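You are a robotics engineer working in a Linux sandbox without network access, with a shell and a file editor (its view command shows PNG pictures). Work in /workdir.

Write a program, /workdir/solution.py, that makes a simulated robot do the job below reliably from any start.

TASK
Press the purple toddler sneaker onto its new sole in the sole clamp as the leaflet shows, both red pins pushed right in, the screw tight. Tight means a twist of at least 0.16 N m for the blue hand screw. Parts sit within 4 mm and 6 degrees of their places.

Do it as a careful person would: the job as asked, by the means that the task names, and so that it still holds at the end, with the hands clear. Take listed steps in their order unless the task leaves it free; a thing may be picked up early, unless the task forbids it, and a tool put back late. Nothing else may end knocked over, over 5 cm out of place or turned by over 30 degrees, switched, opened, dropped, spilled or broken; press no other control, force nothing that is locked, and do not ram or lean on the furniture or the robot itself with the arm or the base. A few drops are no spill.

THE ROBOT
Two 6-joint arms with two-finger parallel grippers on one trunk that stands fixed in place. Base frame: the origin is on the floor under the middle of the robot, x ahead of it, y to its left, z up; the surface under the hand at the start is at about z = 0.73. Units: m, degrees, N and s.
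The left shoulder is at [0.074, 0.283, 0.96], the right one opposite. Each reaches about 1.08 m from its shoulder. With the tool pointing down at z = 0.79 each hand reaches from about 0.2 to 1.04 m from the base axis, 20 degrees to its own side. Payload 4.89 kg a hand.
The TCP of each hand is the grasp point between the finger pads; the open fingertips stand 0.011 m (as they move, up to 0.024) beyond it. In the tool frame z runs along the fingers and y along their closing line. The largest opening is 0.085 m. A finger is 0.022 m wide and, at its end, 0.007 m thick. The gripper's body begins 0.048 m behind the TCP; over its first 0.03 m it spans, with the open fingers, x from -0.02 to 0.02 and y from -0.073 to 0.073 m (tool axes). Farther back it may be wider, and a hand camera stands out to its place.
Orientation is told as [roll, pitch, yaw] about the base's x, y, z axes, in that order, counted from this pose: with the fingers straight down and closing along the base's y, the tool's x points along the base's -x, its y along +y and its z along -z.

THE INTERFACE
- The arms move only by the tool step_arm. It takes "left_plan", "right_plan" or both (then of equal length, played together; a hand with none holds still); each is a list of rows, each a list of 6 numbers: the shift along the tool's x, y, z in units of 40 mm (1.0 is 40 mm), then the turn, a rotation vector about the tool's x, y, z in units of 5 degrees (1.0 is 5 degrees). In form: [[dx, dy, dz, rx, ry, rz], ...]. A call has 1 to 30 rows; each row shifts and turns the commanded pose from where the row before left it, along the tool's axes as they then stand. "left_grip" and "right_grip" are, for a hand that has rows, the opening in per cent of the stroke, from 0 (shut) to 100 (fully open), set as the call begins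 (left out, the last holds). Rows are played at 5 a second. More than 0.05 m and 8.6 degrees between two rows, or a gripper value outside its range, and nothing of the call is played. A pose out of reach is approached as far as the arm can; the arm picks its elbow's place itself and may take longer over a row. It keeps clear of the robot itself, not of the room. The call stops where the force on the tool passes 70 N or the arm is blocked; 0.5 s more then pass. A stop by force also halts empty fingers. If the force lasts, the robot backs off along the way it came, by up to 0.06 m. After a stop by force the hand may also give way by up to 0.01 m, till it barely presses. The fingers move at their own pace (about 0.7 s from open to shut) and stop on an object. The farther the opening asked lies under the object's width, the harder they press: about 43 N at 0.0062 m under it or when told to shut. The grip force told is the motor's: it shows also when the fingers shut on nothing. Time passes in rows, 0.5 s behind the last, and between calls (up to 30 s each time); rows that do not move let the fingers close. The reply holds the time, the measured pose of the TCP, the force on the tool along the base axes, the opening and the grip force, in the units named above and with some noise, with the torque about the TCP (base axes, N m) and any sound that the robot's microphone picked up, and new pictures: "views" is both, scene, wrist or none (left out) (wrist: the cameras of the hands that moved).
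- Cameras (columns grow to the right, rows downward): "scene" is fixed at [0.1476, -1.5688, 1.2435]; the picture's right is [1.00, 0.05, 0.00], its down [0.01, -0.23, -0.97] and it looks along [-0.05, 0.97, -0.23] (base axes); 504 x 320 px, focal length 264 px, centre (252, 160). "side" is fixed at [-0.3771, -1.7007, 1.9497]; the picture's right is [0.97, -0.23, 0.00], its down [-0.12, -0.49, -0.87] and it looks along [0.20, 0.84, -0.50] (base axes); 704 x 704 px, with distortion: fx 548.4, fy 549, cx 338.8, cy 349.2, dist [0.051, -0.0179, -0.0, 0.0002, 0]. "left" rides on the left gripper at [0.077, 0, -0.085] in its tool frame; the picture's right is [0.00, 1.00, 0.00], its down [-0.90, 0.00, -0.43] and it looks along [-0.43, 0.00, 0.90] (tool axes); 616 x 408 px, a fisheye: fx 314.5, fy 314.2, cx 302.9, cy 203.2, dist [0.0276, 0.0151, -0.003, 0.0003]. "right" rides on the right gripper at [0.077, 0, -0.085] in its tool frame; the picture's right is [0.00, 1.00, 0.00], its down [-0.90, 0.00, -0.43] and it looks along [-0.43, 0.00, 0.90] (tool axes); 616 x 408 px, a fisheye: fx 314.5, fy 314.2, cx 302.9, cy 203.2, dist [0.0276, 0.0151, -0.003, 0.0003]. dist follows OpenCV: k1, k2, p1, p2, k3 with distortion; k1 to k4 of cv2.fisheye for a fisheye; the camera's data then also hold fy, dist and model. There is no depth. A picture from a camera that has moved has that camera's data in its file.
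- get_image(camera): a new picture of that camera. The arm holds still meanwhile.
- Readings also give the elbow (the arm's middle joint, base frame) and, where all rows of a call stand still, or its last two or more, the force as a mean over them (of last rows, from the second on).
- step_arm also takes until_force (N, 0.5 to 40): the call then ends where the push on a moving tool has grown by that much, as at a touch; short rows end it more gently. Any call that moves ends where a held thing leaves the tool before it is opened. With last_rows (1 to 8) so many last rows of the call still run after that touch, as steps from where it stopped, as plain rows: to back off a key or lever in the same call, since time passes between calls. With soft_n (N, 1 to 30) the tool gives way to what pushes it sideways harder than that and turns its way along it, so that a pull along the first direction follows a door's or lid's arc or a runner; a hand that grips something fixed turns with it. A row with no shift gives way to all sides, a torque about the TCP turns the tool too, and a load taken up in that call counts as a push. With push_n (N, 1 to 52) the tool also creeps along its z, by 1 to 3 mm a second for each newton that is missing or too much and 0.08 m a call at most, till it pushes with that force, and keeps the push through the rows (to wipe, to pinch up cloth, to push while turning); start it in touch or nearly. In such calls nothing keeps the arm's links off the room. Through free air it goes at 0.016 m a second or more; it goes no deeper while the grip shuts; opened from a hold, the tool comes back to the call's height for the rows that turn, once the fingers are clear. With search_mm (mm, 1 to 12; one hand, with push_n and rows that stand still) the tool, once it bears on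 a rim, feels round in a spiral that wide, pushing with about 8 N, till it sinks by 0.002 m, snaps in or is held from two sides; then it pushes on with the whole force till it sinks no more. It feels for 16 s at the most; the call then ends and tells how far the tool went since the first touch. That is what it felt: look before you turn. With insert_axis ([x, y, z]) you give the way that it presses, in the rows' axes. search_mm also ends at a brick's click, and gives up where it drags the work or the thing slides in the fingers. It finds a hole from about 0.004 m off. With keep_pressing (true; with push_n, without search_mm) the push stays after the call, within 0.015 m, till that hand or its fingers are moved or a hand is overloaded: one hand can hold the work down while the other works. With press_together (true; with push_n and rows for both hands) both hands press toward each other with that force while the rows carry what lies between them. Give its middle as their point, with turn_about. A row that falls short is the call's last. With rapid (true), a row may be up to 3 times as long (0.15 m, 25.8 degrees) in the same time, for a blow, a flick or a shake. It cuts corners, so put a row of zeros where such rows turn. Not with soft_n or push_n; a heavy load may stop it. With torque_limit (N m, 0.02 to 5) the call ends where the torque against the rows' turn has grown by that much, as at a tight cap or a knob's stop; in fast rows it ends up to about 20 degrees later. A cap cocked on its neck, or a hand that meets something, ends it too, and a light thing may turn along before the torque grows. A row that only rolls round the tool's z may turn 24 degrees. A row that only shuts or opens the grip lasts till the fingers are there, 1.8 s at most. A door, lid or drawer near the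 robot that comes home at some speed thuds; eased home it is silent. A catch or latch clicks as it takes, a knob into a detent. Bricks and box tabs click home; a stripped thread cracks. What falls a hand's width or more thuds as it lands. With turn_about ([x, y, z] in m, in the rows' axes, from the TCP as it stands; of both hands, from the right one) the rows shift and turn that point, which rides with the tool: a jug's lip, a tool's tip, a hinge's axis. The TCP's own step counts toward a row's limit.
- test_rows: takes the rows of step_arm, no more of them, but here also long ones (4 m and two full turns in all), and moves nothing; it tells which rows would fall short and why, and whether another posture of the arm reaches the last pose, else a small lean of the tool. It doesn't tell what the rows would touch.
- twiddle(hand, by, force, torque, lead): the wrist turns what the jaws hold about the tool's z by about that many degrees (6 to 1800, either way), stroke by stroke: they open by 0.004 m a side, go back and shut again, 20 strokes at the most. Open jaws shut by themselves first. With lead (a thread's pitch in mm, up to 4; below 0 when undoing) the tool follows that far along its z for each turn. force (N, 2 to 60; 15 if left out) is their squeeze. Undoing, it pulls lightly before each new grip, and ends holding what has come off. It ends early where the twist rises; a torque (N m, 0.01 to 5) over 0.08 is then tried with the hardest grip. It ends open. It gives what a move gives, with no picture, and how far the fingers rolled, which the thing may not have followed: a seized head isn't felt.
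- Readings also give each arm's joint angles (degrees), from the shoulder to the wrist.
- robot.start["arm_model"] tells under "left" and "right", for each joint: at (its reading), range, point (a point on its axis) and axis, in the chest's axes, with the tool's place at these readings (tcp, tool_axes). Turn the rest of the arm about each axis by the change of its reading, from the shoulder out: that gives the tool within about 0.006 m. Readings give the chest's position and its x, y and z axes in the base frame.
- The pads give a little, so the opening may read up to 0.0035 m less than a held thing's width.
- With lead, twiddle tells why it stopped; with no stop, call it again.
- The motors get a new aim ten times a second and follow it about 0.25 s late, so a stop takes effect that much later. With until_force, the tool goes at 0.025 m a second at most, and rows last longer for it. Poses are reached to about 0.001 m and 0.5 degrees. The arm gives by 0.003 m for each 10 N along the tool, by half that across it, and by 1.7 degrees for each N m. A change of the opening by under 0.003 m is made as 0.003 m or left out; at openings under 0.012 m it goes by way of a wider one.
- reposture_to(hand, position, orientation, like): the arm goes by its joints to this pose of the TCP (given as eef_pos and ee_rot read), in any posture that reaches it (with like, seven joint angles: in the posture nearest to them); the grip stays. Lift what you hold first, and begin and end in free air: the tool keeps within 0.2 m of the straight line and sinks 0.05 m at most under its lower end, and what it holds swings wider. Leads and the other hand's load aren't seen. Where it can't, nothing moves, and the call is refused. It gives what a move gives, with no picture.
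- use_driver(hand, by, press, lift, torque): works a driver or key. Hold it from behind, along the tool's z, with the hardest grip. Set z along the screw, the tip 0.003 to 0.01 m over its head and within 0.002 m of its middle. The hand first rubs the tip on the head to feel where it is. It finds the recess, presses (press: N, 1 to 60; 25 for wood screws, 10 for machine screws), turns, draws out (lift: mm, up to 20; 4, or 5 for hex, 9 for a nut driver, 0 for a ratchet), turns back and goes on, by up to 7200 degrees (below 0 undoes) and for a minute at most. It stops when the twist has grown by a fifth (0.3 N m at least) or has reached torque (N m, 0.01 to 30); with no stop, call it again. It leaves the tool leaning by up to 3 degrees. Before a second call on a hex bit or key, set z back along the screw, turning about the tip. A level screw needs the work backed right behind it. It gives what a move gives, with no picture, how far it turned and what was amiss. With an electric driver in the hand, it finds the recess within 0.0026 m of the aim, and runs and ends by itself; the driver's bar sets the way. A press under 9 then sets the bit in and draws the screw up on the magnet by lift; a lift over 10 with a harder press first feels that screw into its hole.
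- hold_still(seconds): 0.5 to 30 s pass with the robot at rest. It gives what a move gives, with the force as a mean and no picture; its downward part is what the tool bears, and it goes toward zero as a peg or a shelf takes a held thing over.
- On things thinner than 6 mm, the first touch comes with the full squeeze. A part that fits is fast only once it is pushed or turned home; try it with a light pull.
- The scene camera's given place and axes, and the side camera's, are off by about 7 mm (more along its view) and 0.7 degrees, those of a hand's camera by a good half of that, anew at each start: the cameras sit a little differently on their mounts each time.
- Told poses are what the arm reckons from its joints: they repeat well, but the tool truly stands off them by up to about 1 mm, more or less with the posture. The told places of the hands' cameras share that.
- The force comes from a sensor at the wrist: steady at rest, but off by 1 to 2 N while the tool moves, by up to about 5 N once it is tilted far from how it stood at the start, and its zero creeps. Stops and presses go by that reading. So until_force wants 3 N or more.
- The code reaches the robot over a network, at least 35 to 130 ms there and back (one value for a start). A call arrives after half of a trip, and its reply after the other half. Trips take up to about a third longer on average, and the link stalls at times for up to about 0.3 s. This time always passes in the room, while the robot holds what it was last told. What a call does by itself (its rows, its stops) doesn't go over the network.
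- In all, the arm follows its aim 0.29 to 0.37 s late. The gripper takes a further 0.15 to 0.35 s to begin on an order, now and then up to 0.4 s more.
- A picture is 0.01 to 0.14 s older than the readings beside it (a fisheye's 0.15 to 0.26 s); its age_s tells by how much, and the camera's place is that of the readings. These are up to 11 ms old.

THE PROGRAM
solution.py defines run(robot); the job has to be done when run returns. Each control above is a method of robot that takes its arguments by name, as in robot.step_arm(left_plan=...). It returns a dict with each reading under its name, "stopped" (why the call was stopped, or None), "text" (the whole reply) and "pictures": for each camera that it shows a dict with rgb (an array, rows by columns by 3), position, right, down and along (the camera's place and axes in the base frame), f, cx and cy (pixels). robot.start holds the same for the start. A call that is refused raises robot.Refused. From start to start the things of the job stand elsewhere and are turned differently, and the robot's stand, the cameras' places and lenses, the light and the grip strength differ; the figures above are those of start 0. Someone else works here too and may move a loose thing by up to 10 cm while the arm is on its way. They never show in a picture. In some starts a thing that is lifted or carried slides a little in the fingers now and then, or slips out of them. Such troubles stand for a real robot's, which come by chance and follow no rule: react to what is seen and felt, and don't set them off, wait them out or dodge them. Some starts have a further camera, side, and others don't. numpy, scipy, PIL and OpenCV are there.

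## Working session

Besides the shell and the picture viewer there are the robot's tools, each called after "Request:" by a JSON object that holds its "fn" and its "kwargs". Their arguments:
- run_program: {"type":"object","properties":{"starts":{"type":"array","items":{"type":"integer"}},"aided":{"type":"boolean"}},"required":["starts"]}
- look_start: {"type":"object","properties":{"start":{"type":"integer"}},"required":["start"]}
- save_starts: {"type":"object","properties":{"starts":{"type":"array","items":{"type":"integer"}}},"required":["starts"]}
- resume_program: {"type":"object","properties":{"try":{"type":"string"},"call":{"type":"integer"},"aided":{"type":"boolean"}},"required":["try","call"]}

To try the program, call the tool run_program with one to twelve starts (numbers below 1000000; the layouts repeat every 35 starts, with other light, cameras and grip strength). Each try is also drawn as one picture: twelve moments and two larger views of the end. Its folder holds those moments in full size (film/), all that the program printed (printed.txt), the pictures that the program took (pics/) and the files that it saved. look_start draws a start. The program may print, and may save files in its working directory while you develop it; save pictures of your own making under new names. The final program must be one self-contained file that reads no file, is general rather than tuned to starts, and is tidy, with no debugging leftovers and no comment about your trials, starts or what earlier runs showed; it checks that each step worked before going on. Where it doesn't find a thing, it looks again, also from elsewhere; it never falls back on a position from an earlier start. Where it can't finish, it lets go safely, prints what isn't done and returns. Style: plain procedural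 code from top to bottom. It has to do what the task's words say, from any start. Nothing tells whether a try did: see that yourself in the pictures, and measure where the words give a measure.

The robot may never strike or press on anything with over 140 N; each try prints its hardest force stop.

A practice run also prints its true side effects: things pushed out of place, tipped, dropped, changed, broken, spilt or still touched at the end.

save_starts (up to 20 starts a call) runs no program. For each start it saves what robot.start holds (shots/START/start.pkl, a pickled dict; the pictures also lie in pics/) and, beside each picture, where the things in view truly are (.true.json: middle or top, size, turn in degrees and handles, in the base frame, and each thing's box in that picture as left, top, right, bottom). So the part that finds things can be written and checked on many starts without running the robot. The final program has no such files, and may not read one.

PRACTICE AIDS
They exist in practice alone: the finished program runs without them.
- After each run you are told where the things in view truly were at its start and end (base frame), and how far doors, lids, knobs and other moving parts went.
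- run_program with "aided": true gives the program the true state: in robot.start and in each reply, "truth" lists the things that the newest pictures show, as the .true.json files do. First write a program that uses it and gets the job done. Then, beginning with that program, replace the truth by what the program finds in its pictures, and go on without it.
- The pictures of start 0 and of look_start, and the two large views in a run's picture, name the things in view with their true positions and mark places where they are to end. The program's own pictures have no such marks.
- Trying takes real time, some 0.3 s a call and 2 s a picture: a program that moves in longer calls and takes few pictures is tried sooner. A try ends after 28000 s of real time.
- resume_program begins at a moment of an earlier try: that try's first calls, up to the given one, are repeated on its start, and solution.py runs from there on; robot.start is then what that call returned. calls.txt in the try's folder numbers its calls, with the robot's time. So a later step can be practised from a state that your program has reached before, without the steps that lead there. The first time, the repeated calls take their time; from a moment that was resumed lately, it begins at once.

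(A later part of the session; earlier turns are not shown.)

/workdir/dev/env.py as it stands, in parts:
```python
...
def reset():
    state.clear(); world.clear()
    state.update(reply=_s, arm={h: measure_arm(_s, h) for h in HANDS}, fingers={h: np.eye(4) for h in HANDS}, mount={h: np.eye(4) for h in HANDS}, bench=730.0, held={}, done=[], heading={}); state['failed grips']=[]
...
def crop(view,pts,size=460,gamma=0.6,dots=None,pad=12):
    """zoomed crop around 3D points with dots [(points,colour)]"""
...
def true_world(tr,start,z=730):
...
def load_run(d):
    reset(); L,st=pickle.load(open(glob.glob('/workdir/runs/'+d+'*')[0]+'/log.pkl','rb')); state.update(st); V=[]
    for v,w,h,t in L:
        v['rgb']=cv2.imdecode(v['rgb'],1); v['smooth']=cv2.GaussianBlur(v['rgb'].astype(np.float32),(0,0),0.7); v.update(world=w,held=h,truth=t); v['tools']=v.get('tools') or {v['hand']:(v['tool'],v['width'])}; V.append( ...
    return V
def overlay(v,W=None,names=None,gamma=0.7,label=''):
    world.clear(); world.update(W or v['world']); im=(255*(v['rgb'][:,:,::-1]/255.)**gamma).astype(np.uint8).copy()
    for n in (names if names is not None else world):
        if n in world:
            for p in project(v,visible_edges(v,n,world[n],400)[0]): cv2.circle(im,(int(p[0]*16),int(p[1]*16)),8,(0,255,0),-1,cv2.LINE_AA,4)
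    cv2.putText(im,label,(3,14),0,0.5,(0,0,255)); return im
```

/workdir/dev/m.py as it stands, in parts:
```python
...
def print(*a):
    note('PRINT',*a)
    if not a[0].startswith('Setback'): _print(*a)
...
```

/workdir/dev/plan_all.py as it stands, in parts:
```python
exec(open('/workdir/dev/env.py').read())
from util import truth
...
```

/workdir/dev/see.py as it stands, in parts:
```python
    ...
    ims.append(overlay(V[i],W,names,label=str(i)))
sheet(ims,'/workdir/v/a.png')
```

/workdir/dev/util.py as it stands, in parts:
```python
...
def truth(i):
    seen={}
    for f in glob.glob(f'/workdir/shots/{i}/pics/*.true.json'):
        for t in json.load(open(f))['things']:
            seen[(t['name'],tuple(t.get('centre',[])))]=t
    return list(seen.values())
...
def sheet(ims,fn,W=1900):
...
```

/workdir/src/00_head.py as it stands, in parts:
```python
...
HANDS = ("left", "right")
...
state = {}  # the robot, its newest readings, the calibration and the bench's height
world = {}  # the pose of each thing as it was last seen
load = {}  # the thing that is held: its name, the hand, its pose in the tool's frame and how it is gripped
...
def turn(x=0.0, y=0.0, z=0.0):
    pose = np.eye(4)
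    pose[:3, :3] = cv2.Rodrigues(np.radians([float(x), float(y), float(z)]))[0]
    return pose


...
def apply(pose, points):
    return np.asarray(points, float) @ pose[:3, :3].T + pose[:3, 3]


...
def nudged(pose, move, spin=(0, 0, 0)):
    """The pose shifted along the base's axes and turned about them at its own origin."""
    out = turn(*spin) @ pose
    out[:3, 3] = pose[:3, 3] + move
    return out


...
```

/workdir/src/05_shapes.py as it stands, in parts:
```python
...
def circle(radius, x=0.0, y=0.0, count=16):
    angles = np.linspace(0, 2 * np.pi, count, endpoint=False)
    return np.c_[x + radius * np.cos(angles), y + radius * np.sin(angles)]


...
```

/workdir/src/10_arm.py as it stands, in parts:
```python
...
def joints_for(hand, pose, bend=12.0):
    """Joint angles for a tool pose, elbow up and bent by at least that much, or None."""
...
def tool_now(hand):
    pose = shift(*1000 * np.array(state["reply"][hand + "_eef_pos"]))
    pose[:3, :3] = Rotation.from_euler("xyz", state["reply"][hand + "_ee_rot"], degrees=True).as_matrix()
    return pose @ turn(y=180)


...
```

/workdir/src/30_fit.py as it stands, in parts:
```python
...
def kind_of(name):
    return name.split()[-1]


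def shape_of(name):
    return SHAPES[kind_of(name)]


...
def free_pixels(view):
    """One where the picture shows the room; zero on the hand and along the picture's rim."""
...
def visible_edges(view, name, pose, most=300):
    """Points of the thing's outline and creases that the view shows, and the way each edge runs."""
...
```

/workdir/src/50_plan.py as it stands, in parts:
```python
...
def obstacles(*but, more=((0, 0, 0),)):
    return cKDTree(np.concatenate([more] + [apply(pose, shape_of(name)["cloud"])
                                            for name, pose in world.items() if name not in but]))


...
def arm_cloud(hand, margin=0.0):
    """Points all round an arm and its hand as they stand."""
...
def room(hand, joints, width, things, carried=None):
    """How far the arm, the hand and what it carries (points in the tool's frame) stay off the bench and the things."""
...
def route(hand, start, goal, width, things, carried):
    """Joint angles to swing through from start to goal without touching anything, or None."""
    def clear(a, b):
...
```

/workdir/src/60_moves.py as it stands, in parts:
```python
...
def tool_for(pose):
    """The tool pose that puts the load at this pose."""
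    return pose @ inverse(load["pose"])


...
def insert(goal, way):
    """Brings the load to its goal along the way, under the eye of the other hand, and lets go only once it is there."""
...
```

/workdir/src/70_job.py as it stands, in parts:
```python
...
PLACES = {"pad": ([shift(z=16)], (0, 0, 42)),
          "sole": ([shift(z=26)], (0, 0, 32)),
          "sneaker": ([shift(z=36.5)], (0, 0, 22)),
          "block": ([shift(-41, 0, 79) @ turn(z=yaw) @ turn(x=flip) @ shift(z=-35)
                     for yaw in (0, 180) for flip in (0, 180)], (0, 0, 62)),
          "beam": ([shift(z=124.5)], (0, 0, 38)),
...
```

```bash
cd /workdir && cut -c1-200 runs/019_start7/notes.txt | grep -v found | sed 's/array//g'
```

```text
[c30 v13] SNAP pad
[c30 v13] plan pad True 3.23 12.00 [-0. -0. -1.] [ 0.  0. -1.]
[c33 v14] pick pad left 0.47 [ 0.48 -0.02  0.    0.    0.    0.08] 0.47 [(([848., 365., 735.]), 17.0, 0)]
[c36 v14]   shut 52 45.20 5.70 [-0.4  -0.98  1.91]
[c37 v15]   load 0.42 0.87 [ 0.3  -0.54 -0.56 -0.14  0.45  0.95] 45.20
[c43 v17]   load 0.53 0.87 [ 0.11  0.44 -0.32  0.29 -0.53  0.05] 44.80
[c46 v19]   load 0.54 0.87 [ 0.26  0.24  0.14 -0.24  0.07  0.06] 44.80
[c49 v19]   down True [-0.48 -0.38 -0.23] [-0.5 -0.3  0.9]
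[c51 v21]   load 0.51 0.87 [ 0.56 -0.45  0.41  0.27 -0.25 -0.27] 44.80
[c51 v21]   seated [ 1.08 -0.96  0.23  0.38 -0.38 -0.29]
[c55 v23]   after 0.58 [ 0.35 -0.69 -0.12  0.45 -0.07 -0.81] [(([860., -20., 751.]), -91.0, 0)]
[c55 v23] SNAP sole
[c55 v23] plan sole True 1.61 12.00 [-0. -0. -1.] [ 0.  0. -1.]
[c59 v24] pick sole left 0.33 [-0.18 -0.22  0.    0.    0.   -0.01] 0.33 [(([783., 191., 735.]), 8.0, 0)]
[c62 v24]   shut 52 50.20 35.80 [-0.54  0.5   1.7 ]
[c63 v25]   load 0.53 0.97 [-0.5  -0.47 -0.75 -0.47  0.47  0.09] 50.20
[c69 v27]   load 0.35 0.97 [-0.05  0.2  -0.   -0.64 -0.28 -0.06] 50.20
[c72 v29]   load 0.40 0.97 [ 0.35 -0.15  0.11  0.09 -0.04  0.04] 50.20
[c75 v29]   down True [0.68 0.35 0.36] [-0.4  0.4  1.4]
[c77 v31]   load 0.45 0.97 [ 0.11  0.06  0.07 -0.32  0.3  -0.  ] 50.20
[c77 v31]   seated [-0.16  0.6   0.41 -0.35  0.11 -0.12]
[c81 v33]   after 0.46 [ 0.1   0.47  0.33 -0.23  0.01 -0.24] [(([861., -20., 761.]), -90.0, 0)]
[c81 v33] SNAP sneaker
[c81 v33] plan sneaker True 0.08 12.00 [-0.02 -0.17 -0.98] [ 0.01  0.17 -0.98]
[c85 v34] pick sneaker right 0.31 [-1.51 -0.24  0.    0.    0.   -0.27] 0.31 [(([ 722., -163.,  758.]), 85.0, 0)]
[c88 v34]   shut 56 48.60 22.60 [-0.16  0.15  2.09]
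[c89 v35]   load 0.28 0.89 [ 1.29 -1.62 -0.26  0.17  0.34  0.61] 48.60
[c95 v37]   load 0.32 0.89 [ 1.24  0.35  0.77 -0.13  0.26  0.49] 48.60
[c98 v39]   load 0.33 0.89 [-0.17 -1.16 -0.73 -1.04  0.82  0.01] 48.60
[c101 v39]   down True [ 0.4  -0.63  0.73] [ 0.8 -0.4  0.3]
[c103 v41]   load 0.31 0.89 [ 0.18  0.59 -0.97  0.81  1.97 -0.41] 48.60
[c103 v41]   seated [ 0.83  1.1  -0.22  0.92  1.94 -0.28]
[c107 v43]   after 0.39 [ 0.29  0.59  1.44 -0.1   0.17 -0.16] [(([861., -21., 794.]), -91.0, 0)]
[c107 v43] SNAP block
[c107 v43] plan block True 0.30 12.00 [ 0.33  0.08 -0.94] [-0.    0.34 -0.94]
[c110 v44] pick block right 0.44 [-0.12  0.17  0.    0.    0.   -0.  ] 0.44 [(([ 716., -299.,  765.]), 14.0, 0)]
[c113 v44]   shut 27 27.40 41.80 [-0.1  -1.18  0.84]
[c114 v45]   load 0.33 1.00 [ 0.85 -0.51 -0.01 -0.66 -0.82  0.21] 27.40
[c119 v47]   load 0.52 1.00 [-0.15  0.26 -2.04  0.24  1.91 -1.06] 27.00
[c122 v49]   load 0.54 1.00 [-0.13  0.03  0.02  0.01  0.22  0.18] 27.00
[c125 v49]   down True [-1.11 -0.4   0.19] [ 0.5 -0.2  3.2]
[c127 v51]   load 0.43 1.00 [-1.6  -0.09  0.1  -0.23  0.88  0.44] 27.00
[c127 v51]   seated [-2.23  0.97  0.67 -0.26  0.98  0.3 ]
[c131 v53]   after 0.47 [-0.41  0.85 -0.11 -0.78 -0.73 -0.17] [(([858.,  19., 809.]), 91.0, 0)]
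[c131 v53] SNAP beam
[c131 v53] plan beam True 6.11 12.00 [ 0.08 -0.36 -0.93] [ 0.   -0.34 -0.94]
[c135 v54] pick beam left 0.48 [-0.59 -0.43  0.    0.    0.    0.02] 0.48 [(([960., 120., 745.]), -99.0, 0)]
[c138 v54]   shut 24 23.90 41.90 [-1.16  0.07  1.21]
[c139 v55]   load 0.62 1.00 [ 0.46 -0.61 -0.05 -0.    0.19 -0.33] 23.90
[c144 v57]   load 0.57 1.00 [ 0.2   0.83 -0.25  0.04 -0.06  0.01] 23.90
[c147 v59]   load 0.58 1.00 [ 0.1  -0.35  0.06  0.06 -0.06  0.03] 23.90
[c152 v59]   down True [ 0.39 -0.1   0.2 ] [-1.6  0.1 -1.6]
[c154 v61]   load 0.61 1.00 [ 0.63 -0.16  0.02 -0.18 -0.08  0.06] 23.90
[c154 v61]   seated [ 0.79  0.21  0.21 -0.18 -0.01 -0.06]
[c158 v63]   after 0.58 [ 0.58  0.04 -0.24  0.16 -0.11  0.09] [(([860., -21., 869.]), -90.0, 0)]
[c158 v63] SNAP first pin
[c158 v63] plan first pin True 0.57 12.00 [ 0. -0. -1.] [ 0.  0. -1.]
[c161 v64] pick first pin left 0.57 [0.29 0.84 0.   0.   0.   0.13] 0.57 [(([736.,   7., 739.]), -113.0, 0), (([ 632., -196.,  739.]), -151.0, 0)]
[c164 v64]   shut 28 28.10 41.90 [-0.48  0.43  1.05]
[c165 v65]   load 0.47 1.00 [-0.61  0.33 -0.09  0.02 -0.29  0.2 ] 28.10
[c170 v67]   load 0.57 1.00 [ 0.13  0.03 -0.59 -0.01  0.95 -0.06] 28.10
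[c173 v69]   load 0.57 1.00 [-0.13 -0.3   0.15 -0.06 -0.13 -0.04] 28.10
[c176 v69]   friction [-8.6 -0.3 -1.2] [-1.96 -0.39 -0.77]
[c177 v69]   down True [ 0.94 -0.39 -0.67] [-2.9  0.4 -1.1]
[c179 v71]   load 0.60 1.00 [ 1.38  0.03 -2.61 -0.08  0.69  0.2 ] 28.10
[c179 v71]   seated [ 2.17 -0.28 -3.39  0.17  1.12  0.2 ]
[c182 v73]   load 0.53 1.00 [-1.07 -0.27  1.89  0.01 -0.31 -0.26] 28.10
[c184 v73]   down True [-46.22   0.01   0.62] [-1.9  0.1 -0.6]
[c186 v75]   load 0.55 1.00 [0.07 0.14 0.67 0.01 0.37 0.02] 28.10
[c186 v75]   seated [-46.09   0.13   1.45   0.09   0.18  -0.04]
[c189 v77]   load 0.56 1.00 [-0.    0.06 -0.36  0.05  0.03  0.03] 28.10
[c191 v77]   down True [-45.83  -0.02   0.54] [-1.4  0.3 -0.1]
[c193 v79]   load 0.52 1.00 [-0.33 -0.22  0.18 -0.08  0.05 -0.24] 28.10
[c193 v79]   seated [-46.11   0.82   0.87  -0.44  -0.14  -0.26]
[c196 v81]   load 0.57 1.00 [ 0.19  0.2  -0.09  0.03 -0.04  0.14] 28.10
[c199 v81]   friction [-7.6  1.5 -1.5] [-1.37  0.4  -1.27]
[c200 v81]   down True [ 0.83  0.5  -1.47] [-2.2  0.5 -1.5]
[c202 v83]   load 0.61 1.00 [ 0.04  0.05 -0.37 -0.08  0.3   0.19] 28.10
[c202 v83]   seated [ 0.83 -0.5  -1.77  0.2   0.42  0.08]
[c206 v85]   after 0.59 [ 0.57 -0.9  -1.42  0.58  0.63  0.1 ] [(([856.,  99., 865.]), -90.0, 0), (([ 632., -196.,  739.]), -151.0, 0)]
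[c206 v85] SNAP second pin
[c206 v85] plan second pin True 0.57 12.00 [ 0. -0. -1.] [ 0.  0. -1.]
[c210 v86] pick second pin right 0.57 [0.59 0.73 0.   0.   0.   1.04] 0.57 [(([856.,  99., 865.]), -90.0, 0), (([ 632., -196.,  739.]), -151.0, 0)]
[c213 v86]   shut 28 28.10 41.70 [-0.21 -0.1   0.38]
[c214 v87]   load 0.46 1.00 [-0.74  0.11 -0.12  0.01 -0.2   0.27] 28.10
[c219 v89]   load 0.46 1.00 [ 1.57 -0.88 -1.21 -0.32 -0.4  -0.43] 28.10
[c222 v91]   load 0.51 1.00 [-0.4  -0.12  0.3  -0.11  0.27  0.36] 28.10
[c225 v91]   friction [-4.1  1.5 -1.9] [-0.63 -0.15 -0.71]
[c226 v91]   down True [ 0.57  0.05 -0.81] [-1.5  0.3 -1. ]
[c228 v93]   load 0.54 1.00 [-0.16  0.02  0.03 -0.06 -0.47  0.08] 28.10
[c228 v93]   seated [ 0.32 -0.01 -0.45 -0.27 -0.2  -0.  ]
[c232 v95]   after 0.55 [-0.12 -0.05 -0.77 -0.39  0.05 -0.09] [(([856.,  99., 865.]), -90.0, 0), (([ 856., -141.,  865.]), -90.0, 0)]
[c232 v95] SNAP screw
[c232 v95] plan screw True 6.65 12.00 [ 0.12 -0.03 -0.99] [1. 0. 0.]
[c235 v96] pick screw right 0.40 [-0.   -0.17 -0.01  0.03  0.   -0.  ] 0.40 [(([ 979., -310.,  742.]), -109.0, 97)]
[c238 v96]   shut 56 57.40 41.40 [ 0.02 -0.5   1.21]
[c239 v97]   load 0.35 1.00 [-0.08 -0.57 -0.03 -4.92 -0.11  0.31] 57.40
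[c245 v99]   load 0.35 1.00 [-0.5   0.94  0.52  0.21 -0.15 -0.08] 56.60
[c248 v101]   load 0.37 1.00 [ 0.14 -0.1   0.05 -0.08  0.2  -0.07] 56.60
[c251 v101]   down True [-0.35 -0.09 -0.08] [-0.3 -2.2  2.4]
[c253 v103]   load 0.33 1.00 [-0.18  0.44 -0.41  0.55  0.11 -0.05] 56.60
[c253 v103]   seated [ 0.16  0.47 -0.49  0.15  0.14  0.21]
[c257 v105]   after 0.42 [-0.33  0.55 -0.48  0.06  0.13  0.94] [(([860.,  20., 897.]), 91.0, 0)]
[c257 v105] SNAP tighten
[c265 v105]   stroke 144.75 0.03 [-0.1  3.5  3.7]
[c270 v105]   stroke 144.99 0.03 [0.9 0.2 5.4]
[c276 v105]   stroke 144.87 0.04 [-0.4  0.5  5.7]
[c281 v105]   stroke 144.87 0.03 [ 3.9 -0.6  4.9]
[c287 v105]   stroke 144.92 0.01 [-3.   1.1  5.1]
[c292 v105]   stroke 144.96 0.03 [-0.2  4.5  3.9]
[c297 v105]   stroke 144.76 0.05 [-0.3  6.7  3. ]
[c303 v105]   stroke 144.89 0.04 [-0.4  1.7  5. ]
[c308 v105]   stroke 144.80 0.04 [-0.3 -0.3  2.3]
[c315 v105]     step 0.17
[c316 v105]     step 0.21
[c317 v105]     step 0.26
[c317 v105]   stroke 126.27 0.26 [-0.9 -0.4 -0.7]
[c321 v107]   after 0.44 [ 0.01 -0.21 -0.88  0.39  0.11 -0.39] [(([860.,  21., 881.]), 101.0, 0)]
[c321 v107] PRINT Done: the sneaker is pressed onto its sole, both pins are in and the screw is tight.
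```

View /workdir/runs/019_start7/film.png

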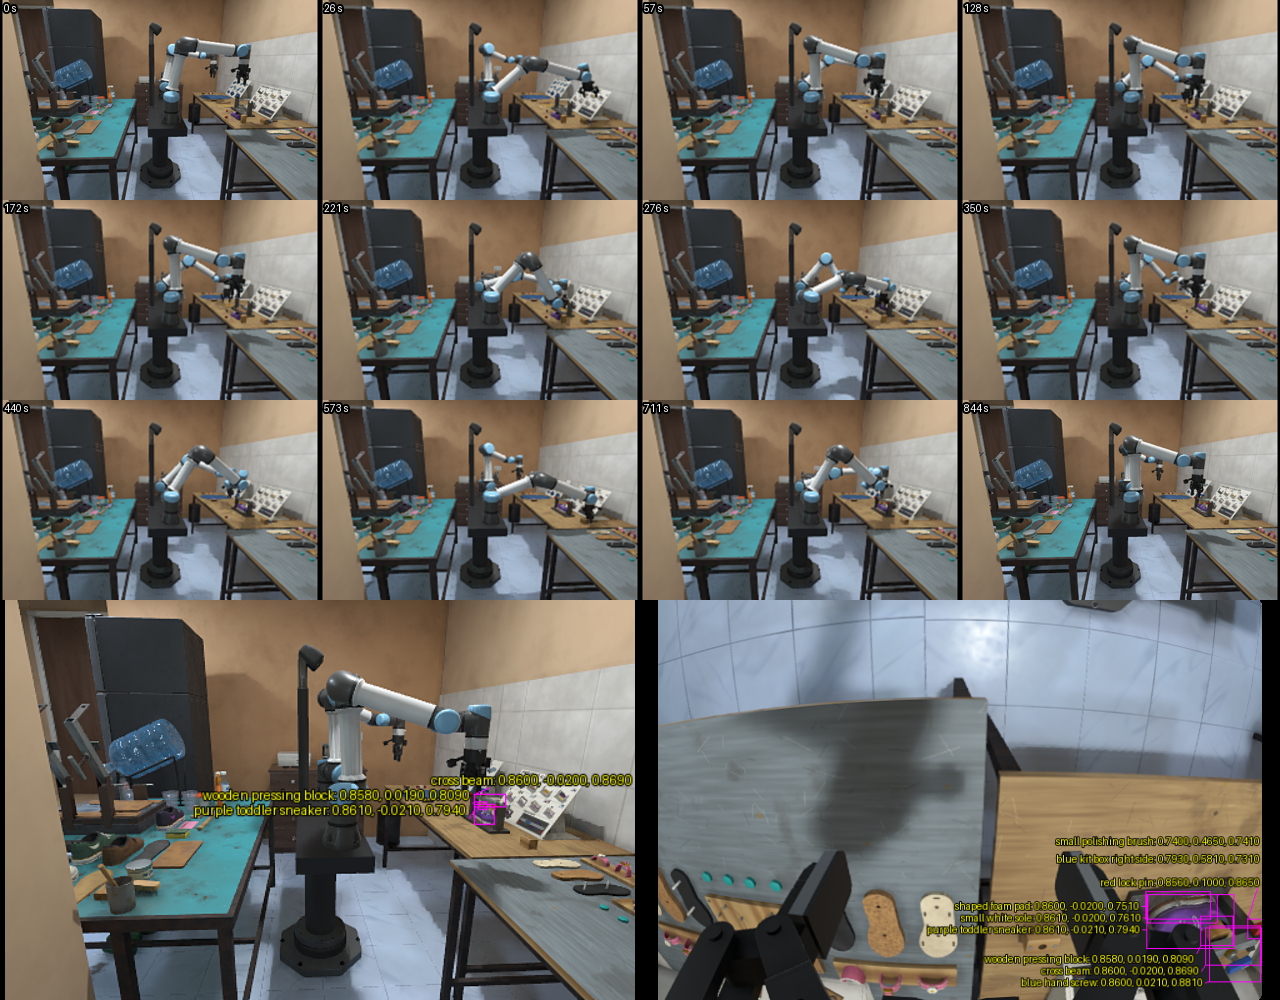

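```bash
cd /workdir && cat dev/see.py dev/plan_all.py && cat > dev/zoom.py <<'E'
exec(open('/workdir/dev/env.py').read())
V=load_run(sys.argv[1]); name=sys.argv[2]; ims=[]
for i in map(int,sys.argv[3:]):
    v=V[i]; W=V[min(i+2,len(V)-1)]['world'] if 0 else v['world']; world.clear(); world.update(W)
    P=apply(W[name],shape_of(name)['cloud'])
    dots=[(visible_edges(v,n,W[n],1500)[0],(0,255,0) if n==name else (255,255,0)) for n in (name,'clamp')]
    im=crop(v,P,500,dots=dots,pad=35)
    if im is not None: cv2.putText(im,str(i),(3,14),0,0.5,(0,0,255)); ims.append(im)
sheet(ims,'/workdir/v/a.png',3)
E
grep -n "def sheet" -A12 dev/util.py
```

```text
# see.py run names idx...
exec(open('/workdir/dev/env.py').read())
V=load_run(sys.argv[1]); names=[n for n in sys.argv[2].split(',') if n]; ims=[]
for i in map(int,sys.argv[3:]):
    j=i+1
    if j<len(V)-1 and V[i]['hand']=='left' and V[j]['hand']=='right' and np.allclose(V[i]['tools']['right'][0],V[j]['tools']['right'][0],atol=1): j+=1
    n=V[min(j,len(V)-1)]; W=dict(n['world']); L=n['held']
    if V[i]['held']:
        L=L or V[i]['held']; T=V[i]['tools'][L['hand']][0]; W[L['name']]=squashed(T,L['share'])@T@L['pose']
    ims.append(overlay(V[i],W,names,label=str(i)))
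sheet(ims,'/workdir/v/a.png')
exec(open('/workdir/dev/env.py').read())
from util import truth
def note(*a): pass
L=[int(a) for a in sys.argv[2:]] or range(int(sys.argv[1]),35,2)
for i in L:
    reset(); world.update(true_world(truth(i),i)); out=[]; t=time.time()
    for name in PLACES:
        if name not in world: out.append(name+':unseen'); world[name]=goals_of(name)[0]; continue
        way=world['clamp'][:3,:3]@PLACES[name][1]; takes=takes_of(name,world[name])
        p=best_transfer(name,world[name],takes,goals_of(name),way); d=p or best_detour(name,takes,goals_of(name),way)
        out.append('%s:%s'%(name[:3],'NONE(%d)'%len(takes) if not d else '%s%s%.0f%s'%('' if p else 'D',d['hand'][0],d['cost'],'n' if d['gap']<10 else '')))
        world[name]=p['goal'] if p else goals_of(name)[0]
    print(i,' '.join(out),'%.0fs'%(time.time()-t),flush=True)
50:def sheet(ims,fn,W=1900):
51-    rows=[[]];w=0
52-    for i in ims:
53-        if w+i.shape[1]>W and rows[-1]: rows.append([]); w=0
54-        rows[-1].append(i); w+=i.shape[1]
55-    W=max(sum(i.shape[1] for i in r) for r in rows)
56-    out=[]
57-    for r in rows:
58-        M=np.zeros((max(i.shape[0] for i in r),W,3),np.uint8); x=0
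59-        for i in r: M[:i.shape[0],x:x+i.shape[1]]=i if i.ndim==3 else i[...,None]; x+=i.shape[1]
60-        out.append(M)
61-    cv2.imwrite(fn,np.vstack(out))
```

```bash
cd /workdir && sed -i "s#'/workdir/v/a.png',3)#'/workdir/v/a.png',1520)#" dev/zoom.py && python dev/zoom.py 019_start7 "first pin" 68 69 70 71 72 73
```

```text
(no output)
```

View /workdir/v/a.png

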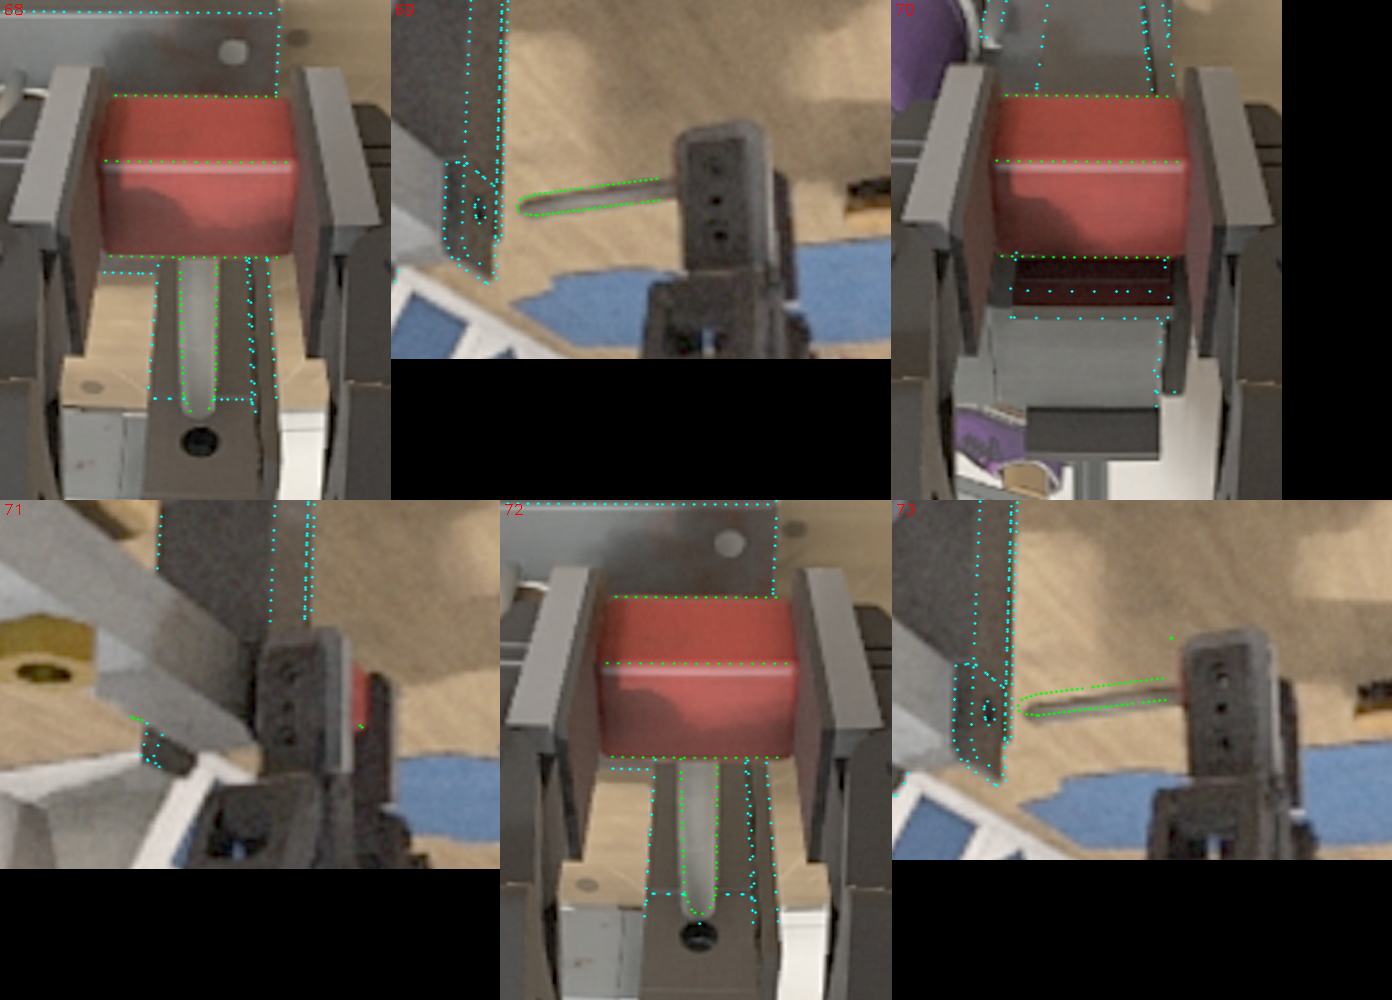

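```bash
cd /workdir && for r in 4 9; do echo == $r; sed 's/array//g' runs/019_start$r/notes.txt | grep -E "SNAP|PRINT|down|seated|after|friction|find|neigh|TEXT" | cut -c1-110; done
```

```text
== 4
[c30 v13] SNAP pad
[c49 v19]   down True [-0.15 -0.27 -0.44] [ 0.3 -0.4  1.2]
[c51 v21]   seated [ 0.69 -0.16 -0.02  0.05 -0.04 -0.22]
[c55 v23]   after 0.56 [ 0.92 -0.23  0.27 -0.17 -0.12 -1.12] [(([860., -20., 751.]), -91.0, 0)]
[c55 v23] SNAP sole
[c75 v29]   down True [-0.64 -0.08 -1.26] [ 0.1 -0.6  3.1]
[c77 v31]   seated [ 0.21 -0.53 -0.11 -1.   -0.08  0.25]
[c81 v33]   after 0.47 [ 0.27  0.25  0.45 -0.24 -0.03  0.46] [(([861., -20., 761.]), -90.0, 0)]
[c81 v33] SNAP sneaker
[c99 v39]   down True [0.16 0.24 1.85] [ 0.  -0.4 -1.3]
[c101 v41]   seated [-1.19 -2.58 -0.5  -0.27  2.64 -1.48]
[c105 v43]   after 0.35 [-1.03 -0.73  1.38  0.45  0.43 -1.1 ] [(([859., -20., 794.]), -92.0, 0)]
[c105 v43] SNAP block
[c124 v49]   down True [-0.26  0.78 -0.31] [-0.1 -1.9  2.1]
[c126 v51]   seated [-0.08  0.66 -0.41  0.56 -0.21  0.53]
[c130 v53]   after 0.52 [ 0.9   0.73  0.24  0.75 -0.76  0.09] [(([860.,  20., 809.]), -89.0, 0)]
[c130 v53] SNAP beam
[c151 v59]   down True [ 0.05 -0.16 -0.31] [-0.6  0.  -2.5]
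[c153 v61]   seated [-0.09  0.22 -0.07  0.1   0.03 -0.04]
[c157 v63]   after 0.55 [-0.02  0.33 -0.17  0.08 -0.   -0.04] [(([861., -21., 869.]), -90.0, 0)]
[c157 v63] SNAP first pin
[c176 v69]   friction [-4.1  0.3 -1.2] [-0.2  -0.27 -0.81]
[c177 v69]   down True [ 0.8  -0.37 -0.81] [-0.9  0.  -1.9]
[c179 v71]   seated [ 1.01 -0.32 -1.23  0.17 -0.27 -0.  ]
[c183 v73]   after 0.55 [ 0.32 -0.59 -0.96  0.42  0.01  0.05] [(([856., 100., 865.]), -90.0, 0), (([ 702., -27
[c183 v73] SNAP second pin
[c201 v79]   friction [-3.4  1.2 -1.2] [-0.19 -0.01 -0.66]
[c202 v79]   down True [ 0.61  0.29 -0.76] [ 0.6  0.1 -1.7]
[c204 v81]   seated [ 1.29  0.23 -1.51 -0.19 -0.66  0.01]
[c208 v83]   after 0.55 [ 0.05  0.3  -0.66 -0.01  0.03 -0.16] [(([856., 100., 865.]), -90.0, 1), (([ 856., -14
[c208 v83] SNAP screw
[c226 v89]   down True [ 0.35 -0.2   0.09] [ 0.4 -0.3  2.6]
[c228 v91]   seated [-0.05 -0.83 -0.02 -0.14  0.13  0.62]
[c232 v93]   after 0.44 [-0.21 -0.8  -0.02  0.22 -0.01  0.09] [(([861.,  20., 897.]), 89.0, 0)]
[c232 v93] SNAP tighten
[c297 v95]   after 0.42 [-0.52  0.51 -0.91  0.65  0.68 -0.47] [(([860.,  21., 881.]), 96.0, 0)]
[c297 v95] PRINT Done: the sneaker is pressed onto its sole, both pins are in and the screw is tight.
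== 9
[c30 v13] SNAP pad
[c49 v19]   down True [ 0.53  0.43 -0.04] [-0.1  0.7  0.8]
[c51 v21]   seated [-0.12  0.47  0.17  0.65  0.03  0.  ]
[c55 v23]   after 0.55 [ 0.01  0.28  0.29  0.15 -0.13 -0.53] [(([861., -20., 751.]), -91.0, 0)]
[c55 v23] SNAP sole
[c75 v29]   down True [-0.7   0.48 -0.14] [-0.4  0.4  0.5]
[c77 v31]   seated [-0.16 -0.82  0.36 -0.34 -0.06  0.01]
[c81 v33]   after 0.42 [ 0.46 -1.19  0.76 -0.31 -0.08  0.11] [(([860., -20., 761.]), -90.0, 0)]
[c81 v33] SNAP sneaker
[c99 v39]   down True [ 0.56 -0.79  0.56] [1.1 0.5 0.5]
[c101 v41]   seated [ 0.78  0.33  0.76 -0.46  1.21 -0.05]
[c105 v43]   after 0.37 [ 0.94  0.54  1.58 -0.55  0.12 -0.25] [(([861., -22., 794.]), -91.0, 0)]
[c105 v43] SNAP block
[c123 v49]   down True [-0.57 -0.1   1.29] [1.  0.5 0.7]
[c125 v51]   seated [-0.06  0.38  1.36 -0.11 -0.28  0.36]
[c129 v53]   after 0.41 [ 0.47 -0.34  0.35 -0.6  -0.36  0.61] [(([860.,  21., 809.]), 91.0, 0)]
[c129 v53] SNAP beam
[c149 v59]   down True [0.23 0.28 0.04] [ 0.   0.1 -1.7]
[c151 v61]   seated [ 0.    0.35 -0.12  0.17 -0.02 -0.15]
[c155 v63]   after 0.54 [-0.14  0.35 -0.16  0.25 -0.   -0.09] [(([861., -20., 869.]), -90.0, 0)]
[c155 v63] SNAP first pin
[c173 v69]   friction [-8.   0.9 -0.8] [-2.    0.06 -0.23]
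[c174 v69]   down True [ 0.3   0.26 -0.63] [-0.5  0.7 -0.6]
[c176 v71]   seated [ 0.1  -0.46 -0.21  0.16 -0.7   0.06]
[c180 v73]   after 0.54 [ 0.02  0.04 -0.83 -0.06 -0.01 -0.  ] [(([644.,  79., 739.]), -115.0, 0), (([ 856., -1
[c180 v73] SNAP second pin
[c198 v79]   friction [-6.4 -0.3 -3.6] [-1.12 -0.22 -0.87]
[c199 v79]   down True [ 1.38  0.08 -0.47] [ 0.3  0.1 -4.3]
[c201 v81]   seated [ 0.83  0.05 -0.69 -0.01  0.25  0.21]
[c205 v83]   after 0.55 [ 0.5  -0.36 -0.96  0.35  0.25  0.32] [(([856., 100., 865.]), -90.0, 0), (([ 856., -14
[c205 v83] SNAP screw
[c224 v89]   down True [ 0.19  0.18 -0.36] [ 1.6  4.5 -1. ]
[c226 v91]   seated [-0.27 -0.31  0.07  0.29 -0.19  0.8 ]
[c230 v93]   after 0.45 [-0.37 -0.17  0.34  0.11 -0.15  0.55] [(([860.,  21., 897.]), 89.0, 0)]
[c230 v93] SNAP tighten
[c295 v95]   after 0.41 [-0.38 -0.04 -0.8   0.72  0.25 -0.57] [(([860.,  20., 881.]), 98.0, 0)]
[c295 v95] PRINT Done: the sneaker is pressed onto its sole, both pins are in and the screw is tight.
```

```bash
cd /workdir && cat > /tmp/t.py <<'E'
exec(open('/workdir/dev/env.py').read())
V=load_run('019_start7'); ims=[]
for i in (0,14,25,68,45,97):
    v=V[i]; v.pop('free',None); im=overlay(v,names=[],label='%d w=%.0f'%(i,v['tools'][v['hand']][1]))
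    c,_=cv2.findContours(free_pixels(v),cv2.RETR_LIST,cv2.CHAIN_APPROX_NONE); cv2.drawContours(im,c,-1,(0,255,255),1); ims.append(im)
sheet(ims,'/workdir/v/a.png')
E
python /tmp/t.py
```

```text
(no output)
```

View /workdir/v/a.png

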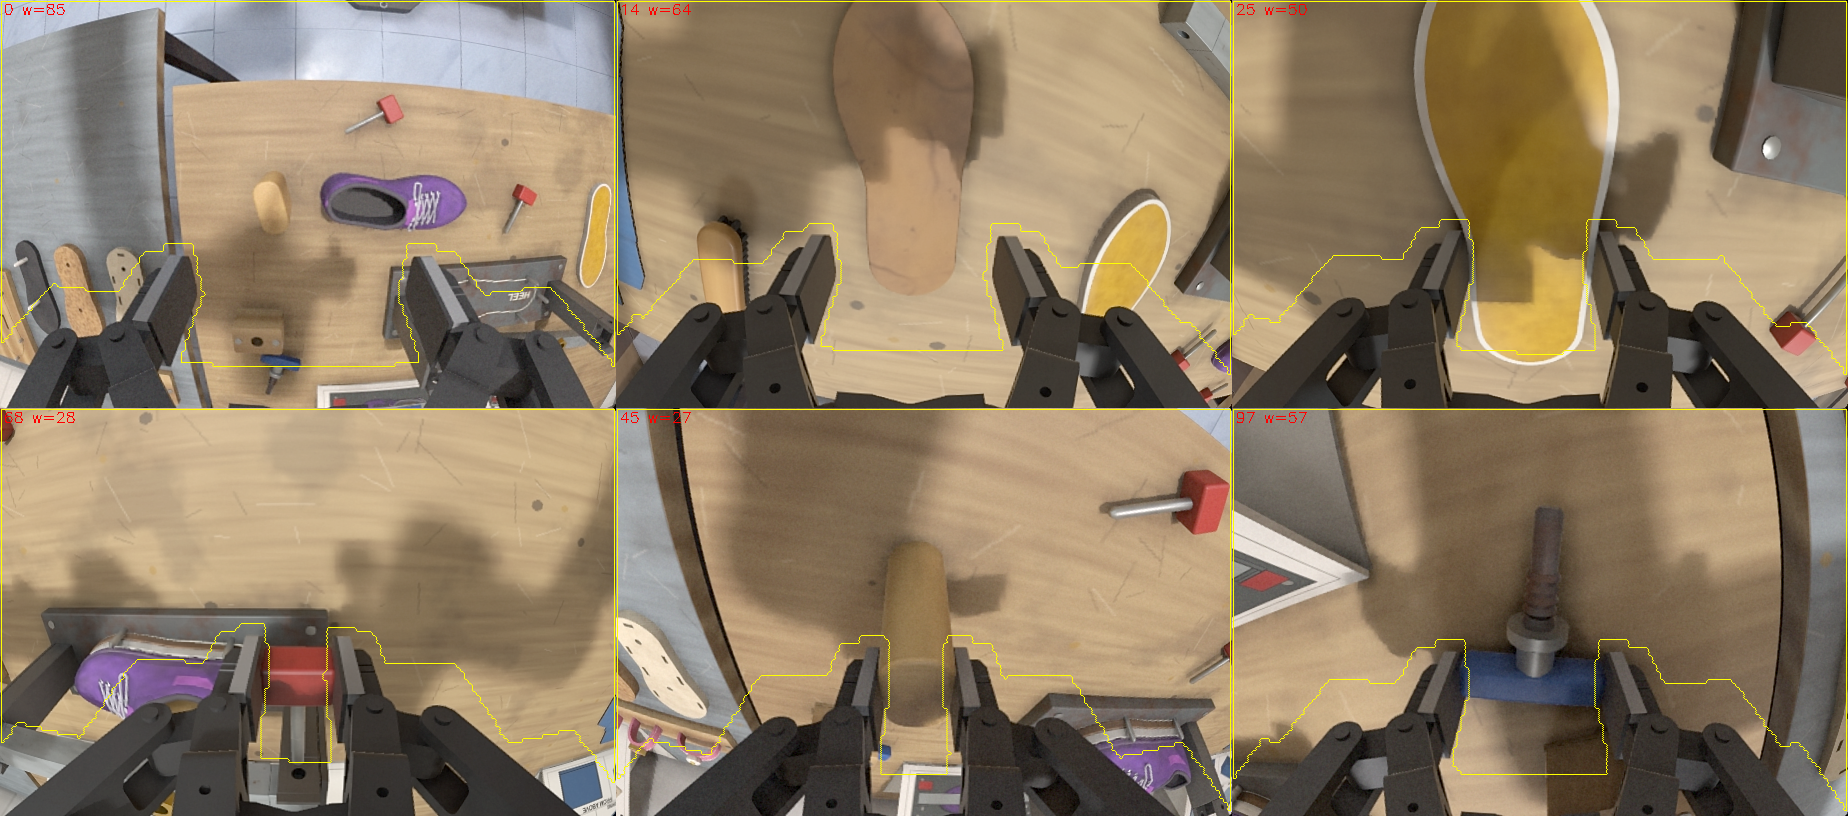

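```bash
cd /workdir && cat >> dev/env.py <<'E'
def note(*a): pass
def pose_state(v):
    """puts the offline state at the moment of a logged view"""
    r={}
    for h,(T,w) in v['tools'].items():
        r[h+'_eef_pos']=T[:3,3]/1000; r[h+'_ee_rot']=Rotation.from_matrix((T@turn(y=-180))[:3,:3]).as_euler('xyz',degrees=True)
        r[h+'_gripper_width']=w/1000; r[h+'_joint angles']=np.insert(joints_for(h,T,0),2,0)
    state['reply']=r; state['aim']={h:v['tools'][h][0] for h in HANDS}
    world.clear(); world.update(v['world']); load.clear(); load.update(v['held'])
E
cat > /tmp/t.py <<'E'
exec(open('/workdir/dev/env.py').read())
V=load_run('019_start2'); v=V[49]; pose_state(v); h='right'
T=nudged(tool_now(h),(0,0,30)); j=joints_for(h,T,0); print(T,j)
things=obstacles('block',more=arm_cloud('left')); carried=apply(load['pose'],shape_of('block')['cloud'][::2])
G=tool_for(nudged(load['plan']['goal'],(0,0,74))); g=joints_for(h,G,6); print(G,g)
for P in (T,G):
  for back in (0,70,150,230):
    print([ '%.0f'%room(h,joints_for(h,nudged(P,(-back,0,up))),27,things,carried) for up in (0,10,50,110,190)])
print(route(h,j,g,27,things,carried))
E
python /tmp/t.py
```

```text
[[  -0.49    0.87   -0.04  940.4 ]
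 [   0.8     0.47    0.36 -143.7 ]
 [   0.34    0.14   -0.93  833.7 ]
 [   0.      0.      0.      1.  ]] [ 3.5  74.2  17.9  90.82 68.66 63.47]
[[  0.     1.     0.   860.48]
 [  0.94  -0.     0.34  16.22]
 [  0.34   0.    -0.94 920.81]
 [  0.     0.     0.     1.  ]] [ 15.03  61.57  31.86  98.85  70.72 106.04]
['14', '14', '-1', '-1', '-1']
['0', '0', '0', '2', '25']
['0', '0', '15', '25', '25']
['14', '24', '25', '25', '25']
['25', '25', '25', '-1', '-1']
['25', '25', '25', '25', '25']
['25', '25', '25', '25', '25']
['25', '25', '25', '25', '25']
None
```

```bash
cd /workdir && cat >> dev/env.py <<'E'
def plan_view(W,label='',s=0.55,extra=None):
    im=np.full((int(620*s),int(1050*s),3),255,np.uint8); col={'pad':(120,160,200),'sole':(0,200,230),'sneaker':(200,0,160),'block':(30,100,160),'beam':(90,90,90),'pin':(0,0,255),'screw':(255,60,0)}
    for n,P in W.items():
        for p in apply(P,shape_of(n)['cloud']): cv2.circle(im,(int((560-p[1])*s),int((1200-p[0])*s)),1,col.get(kind_of(n),(190,190,190) if p[2]<790 else (120,150,120)),-1)
    for p in (extra if extra is not None else []): cv2.circle(im,(int((560-p[1])*s),int((1200-p[0])*s)),1,(0,160,0),-1)
    cv2.putText(im,label,(3,14),0,0.5,(0,0,255)); im[0]=0; im[:,0]=0; return im
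E
cat > /tmp/t.py <<'E'
exec(open('/workdir/dev/env.py').read())
from util import truth
reset(); ims=[]
for i in range(35):
    W=true_world(truth(i),i); ims.append(plan_view(W,str(i),0.36))
    g=[]
    for a,b in itertools.combinations(W,2):
        if a in PLACES or b in PLACES:
            d=cKDTree(apply(W[a],shape_of(a)['cloud'])[:,:2]).query(apply(W[b],shape_of(b)['cloud'])[:,:2])[0].min()
            if d<16: g.append('%s-%s %.0f'%(a,b,d))
    print(i,g,[n for n in list(PLACES)+['leaflet'] if n not in W])
sheet(ims,'/workdir/v/a.png')
E
python /tmp/t.py
```

```text
0 ['clamp-first pin 7'] ['leaflet']
1 ['stand-screw 5'] ['leaflet']
2 ['clamp-block 9', 'stand-screw 7'] ['leaflet']
3 ['clamp-beam 3', 'stand-screw 16'] ['leaflet']
4 ['stand-sneaker 8', 'stand-screw 11'] ['leaflet']
5 ['stand-screw 3'] ['leaflet']
6 ['clamp-first pin 6'] ['leaflet']
7 ['clamp-beam 16'] ['leaflet']
8 [] ['leaflet']
9 ['stand-screw 15'] ['leaflet']
10 [] ['leaflet']
11 [] ['leaflet']
12 [] ['leaflet']
13 [] ['leaflet']
14 [] ['leaflet']
15 [] ['leaflet']
16 [] ['leaflet']
17 [] ['leaflet']
18 ['stand-screw 1'] ['leaflet']
19 [] ['leaflet']
20 ['clamp-sole 12', 'clamp-second pin 12'] ['leaflet']
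21 ['clamp-sneaker 13', 'stand-screw 8'] ['leaflet']
22 ['clamp-block 8'] ['leaflet']
23 ['clamp-sneaker 10'] ['leaflet']
24 ['clamp-sole 8', 'stand-screw 0'] ['leaflet']
25 [] ['leaflet']
26 [] ['leaflet']
27 [] ['leaflet']
28 ['stand-screw 1'] ['leaflet']
29 [] ['leaflet']
30 [] ['leaflet']
31 [] ['leaflet']
32 ['stand-block 14', 'stand-screw 14'] ['leaflet']
33 ['clamp-sneaker 8', 'clamp-second pin 5'] ['leaflet']
34 ['stand-screw 6', 'sneaker-screw 13'] ['leaflet']
```

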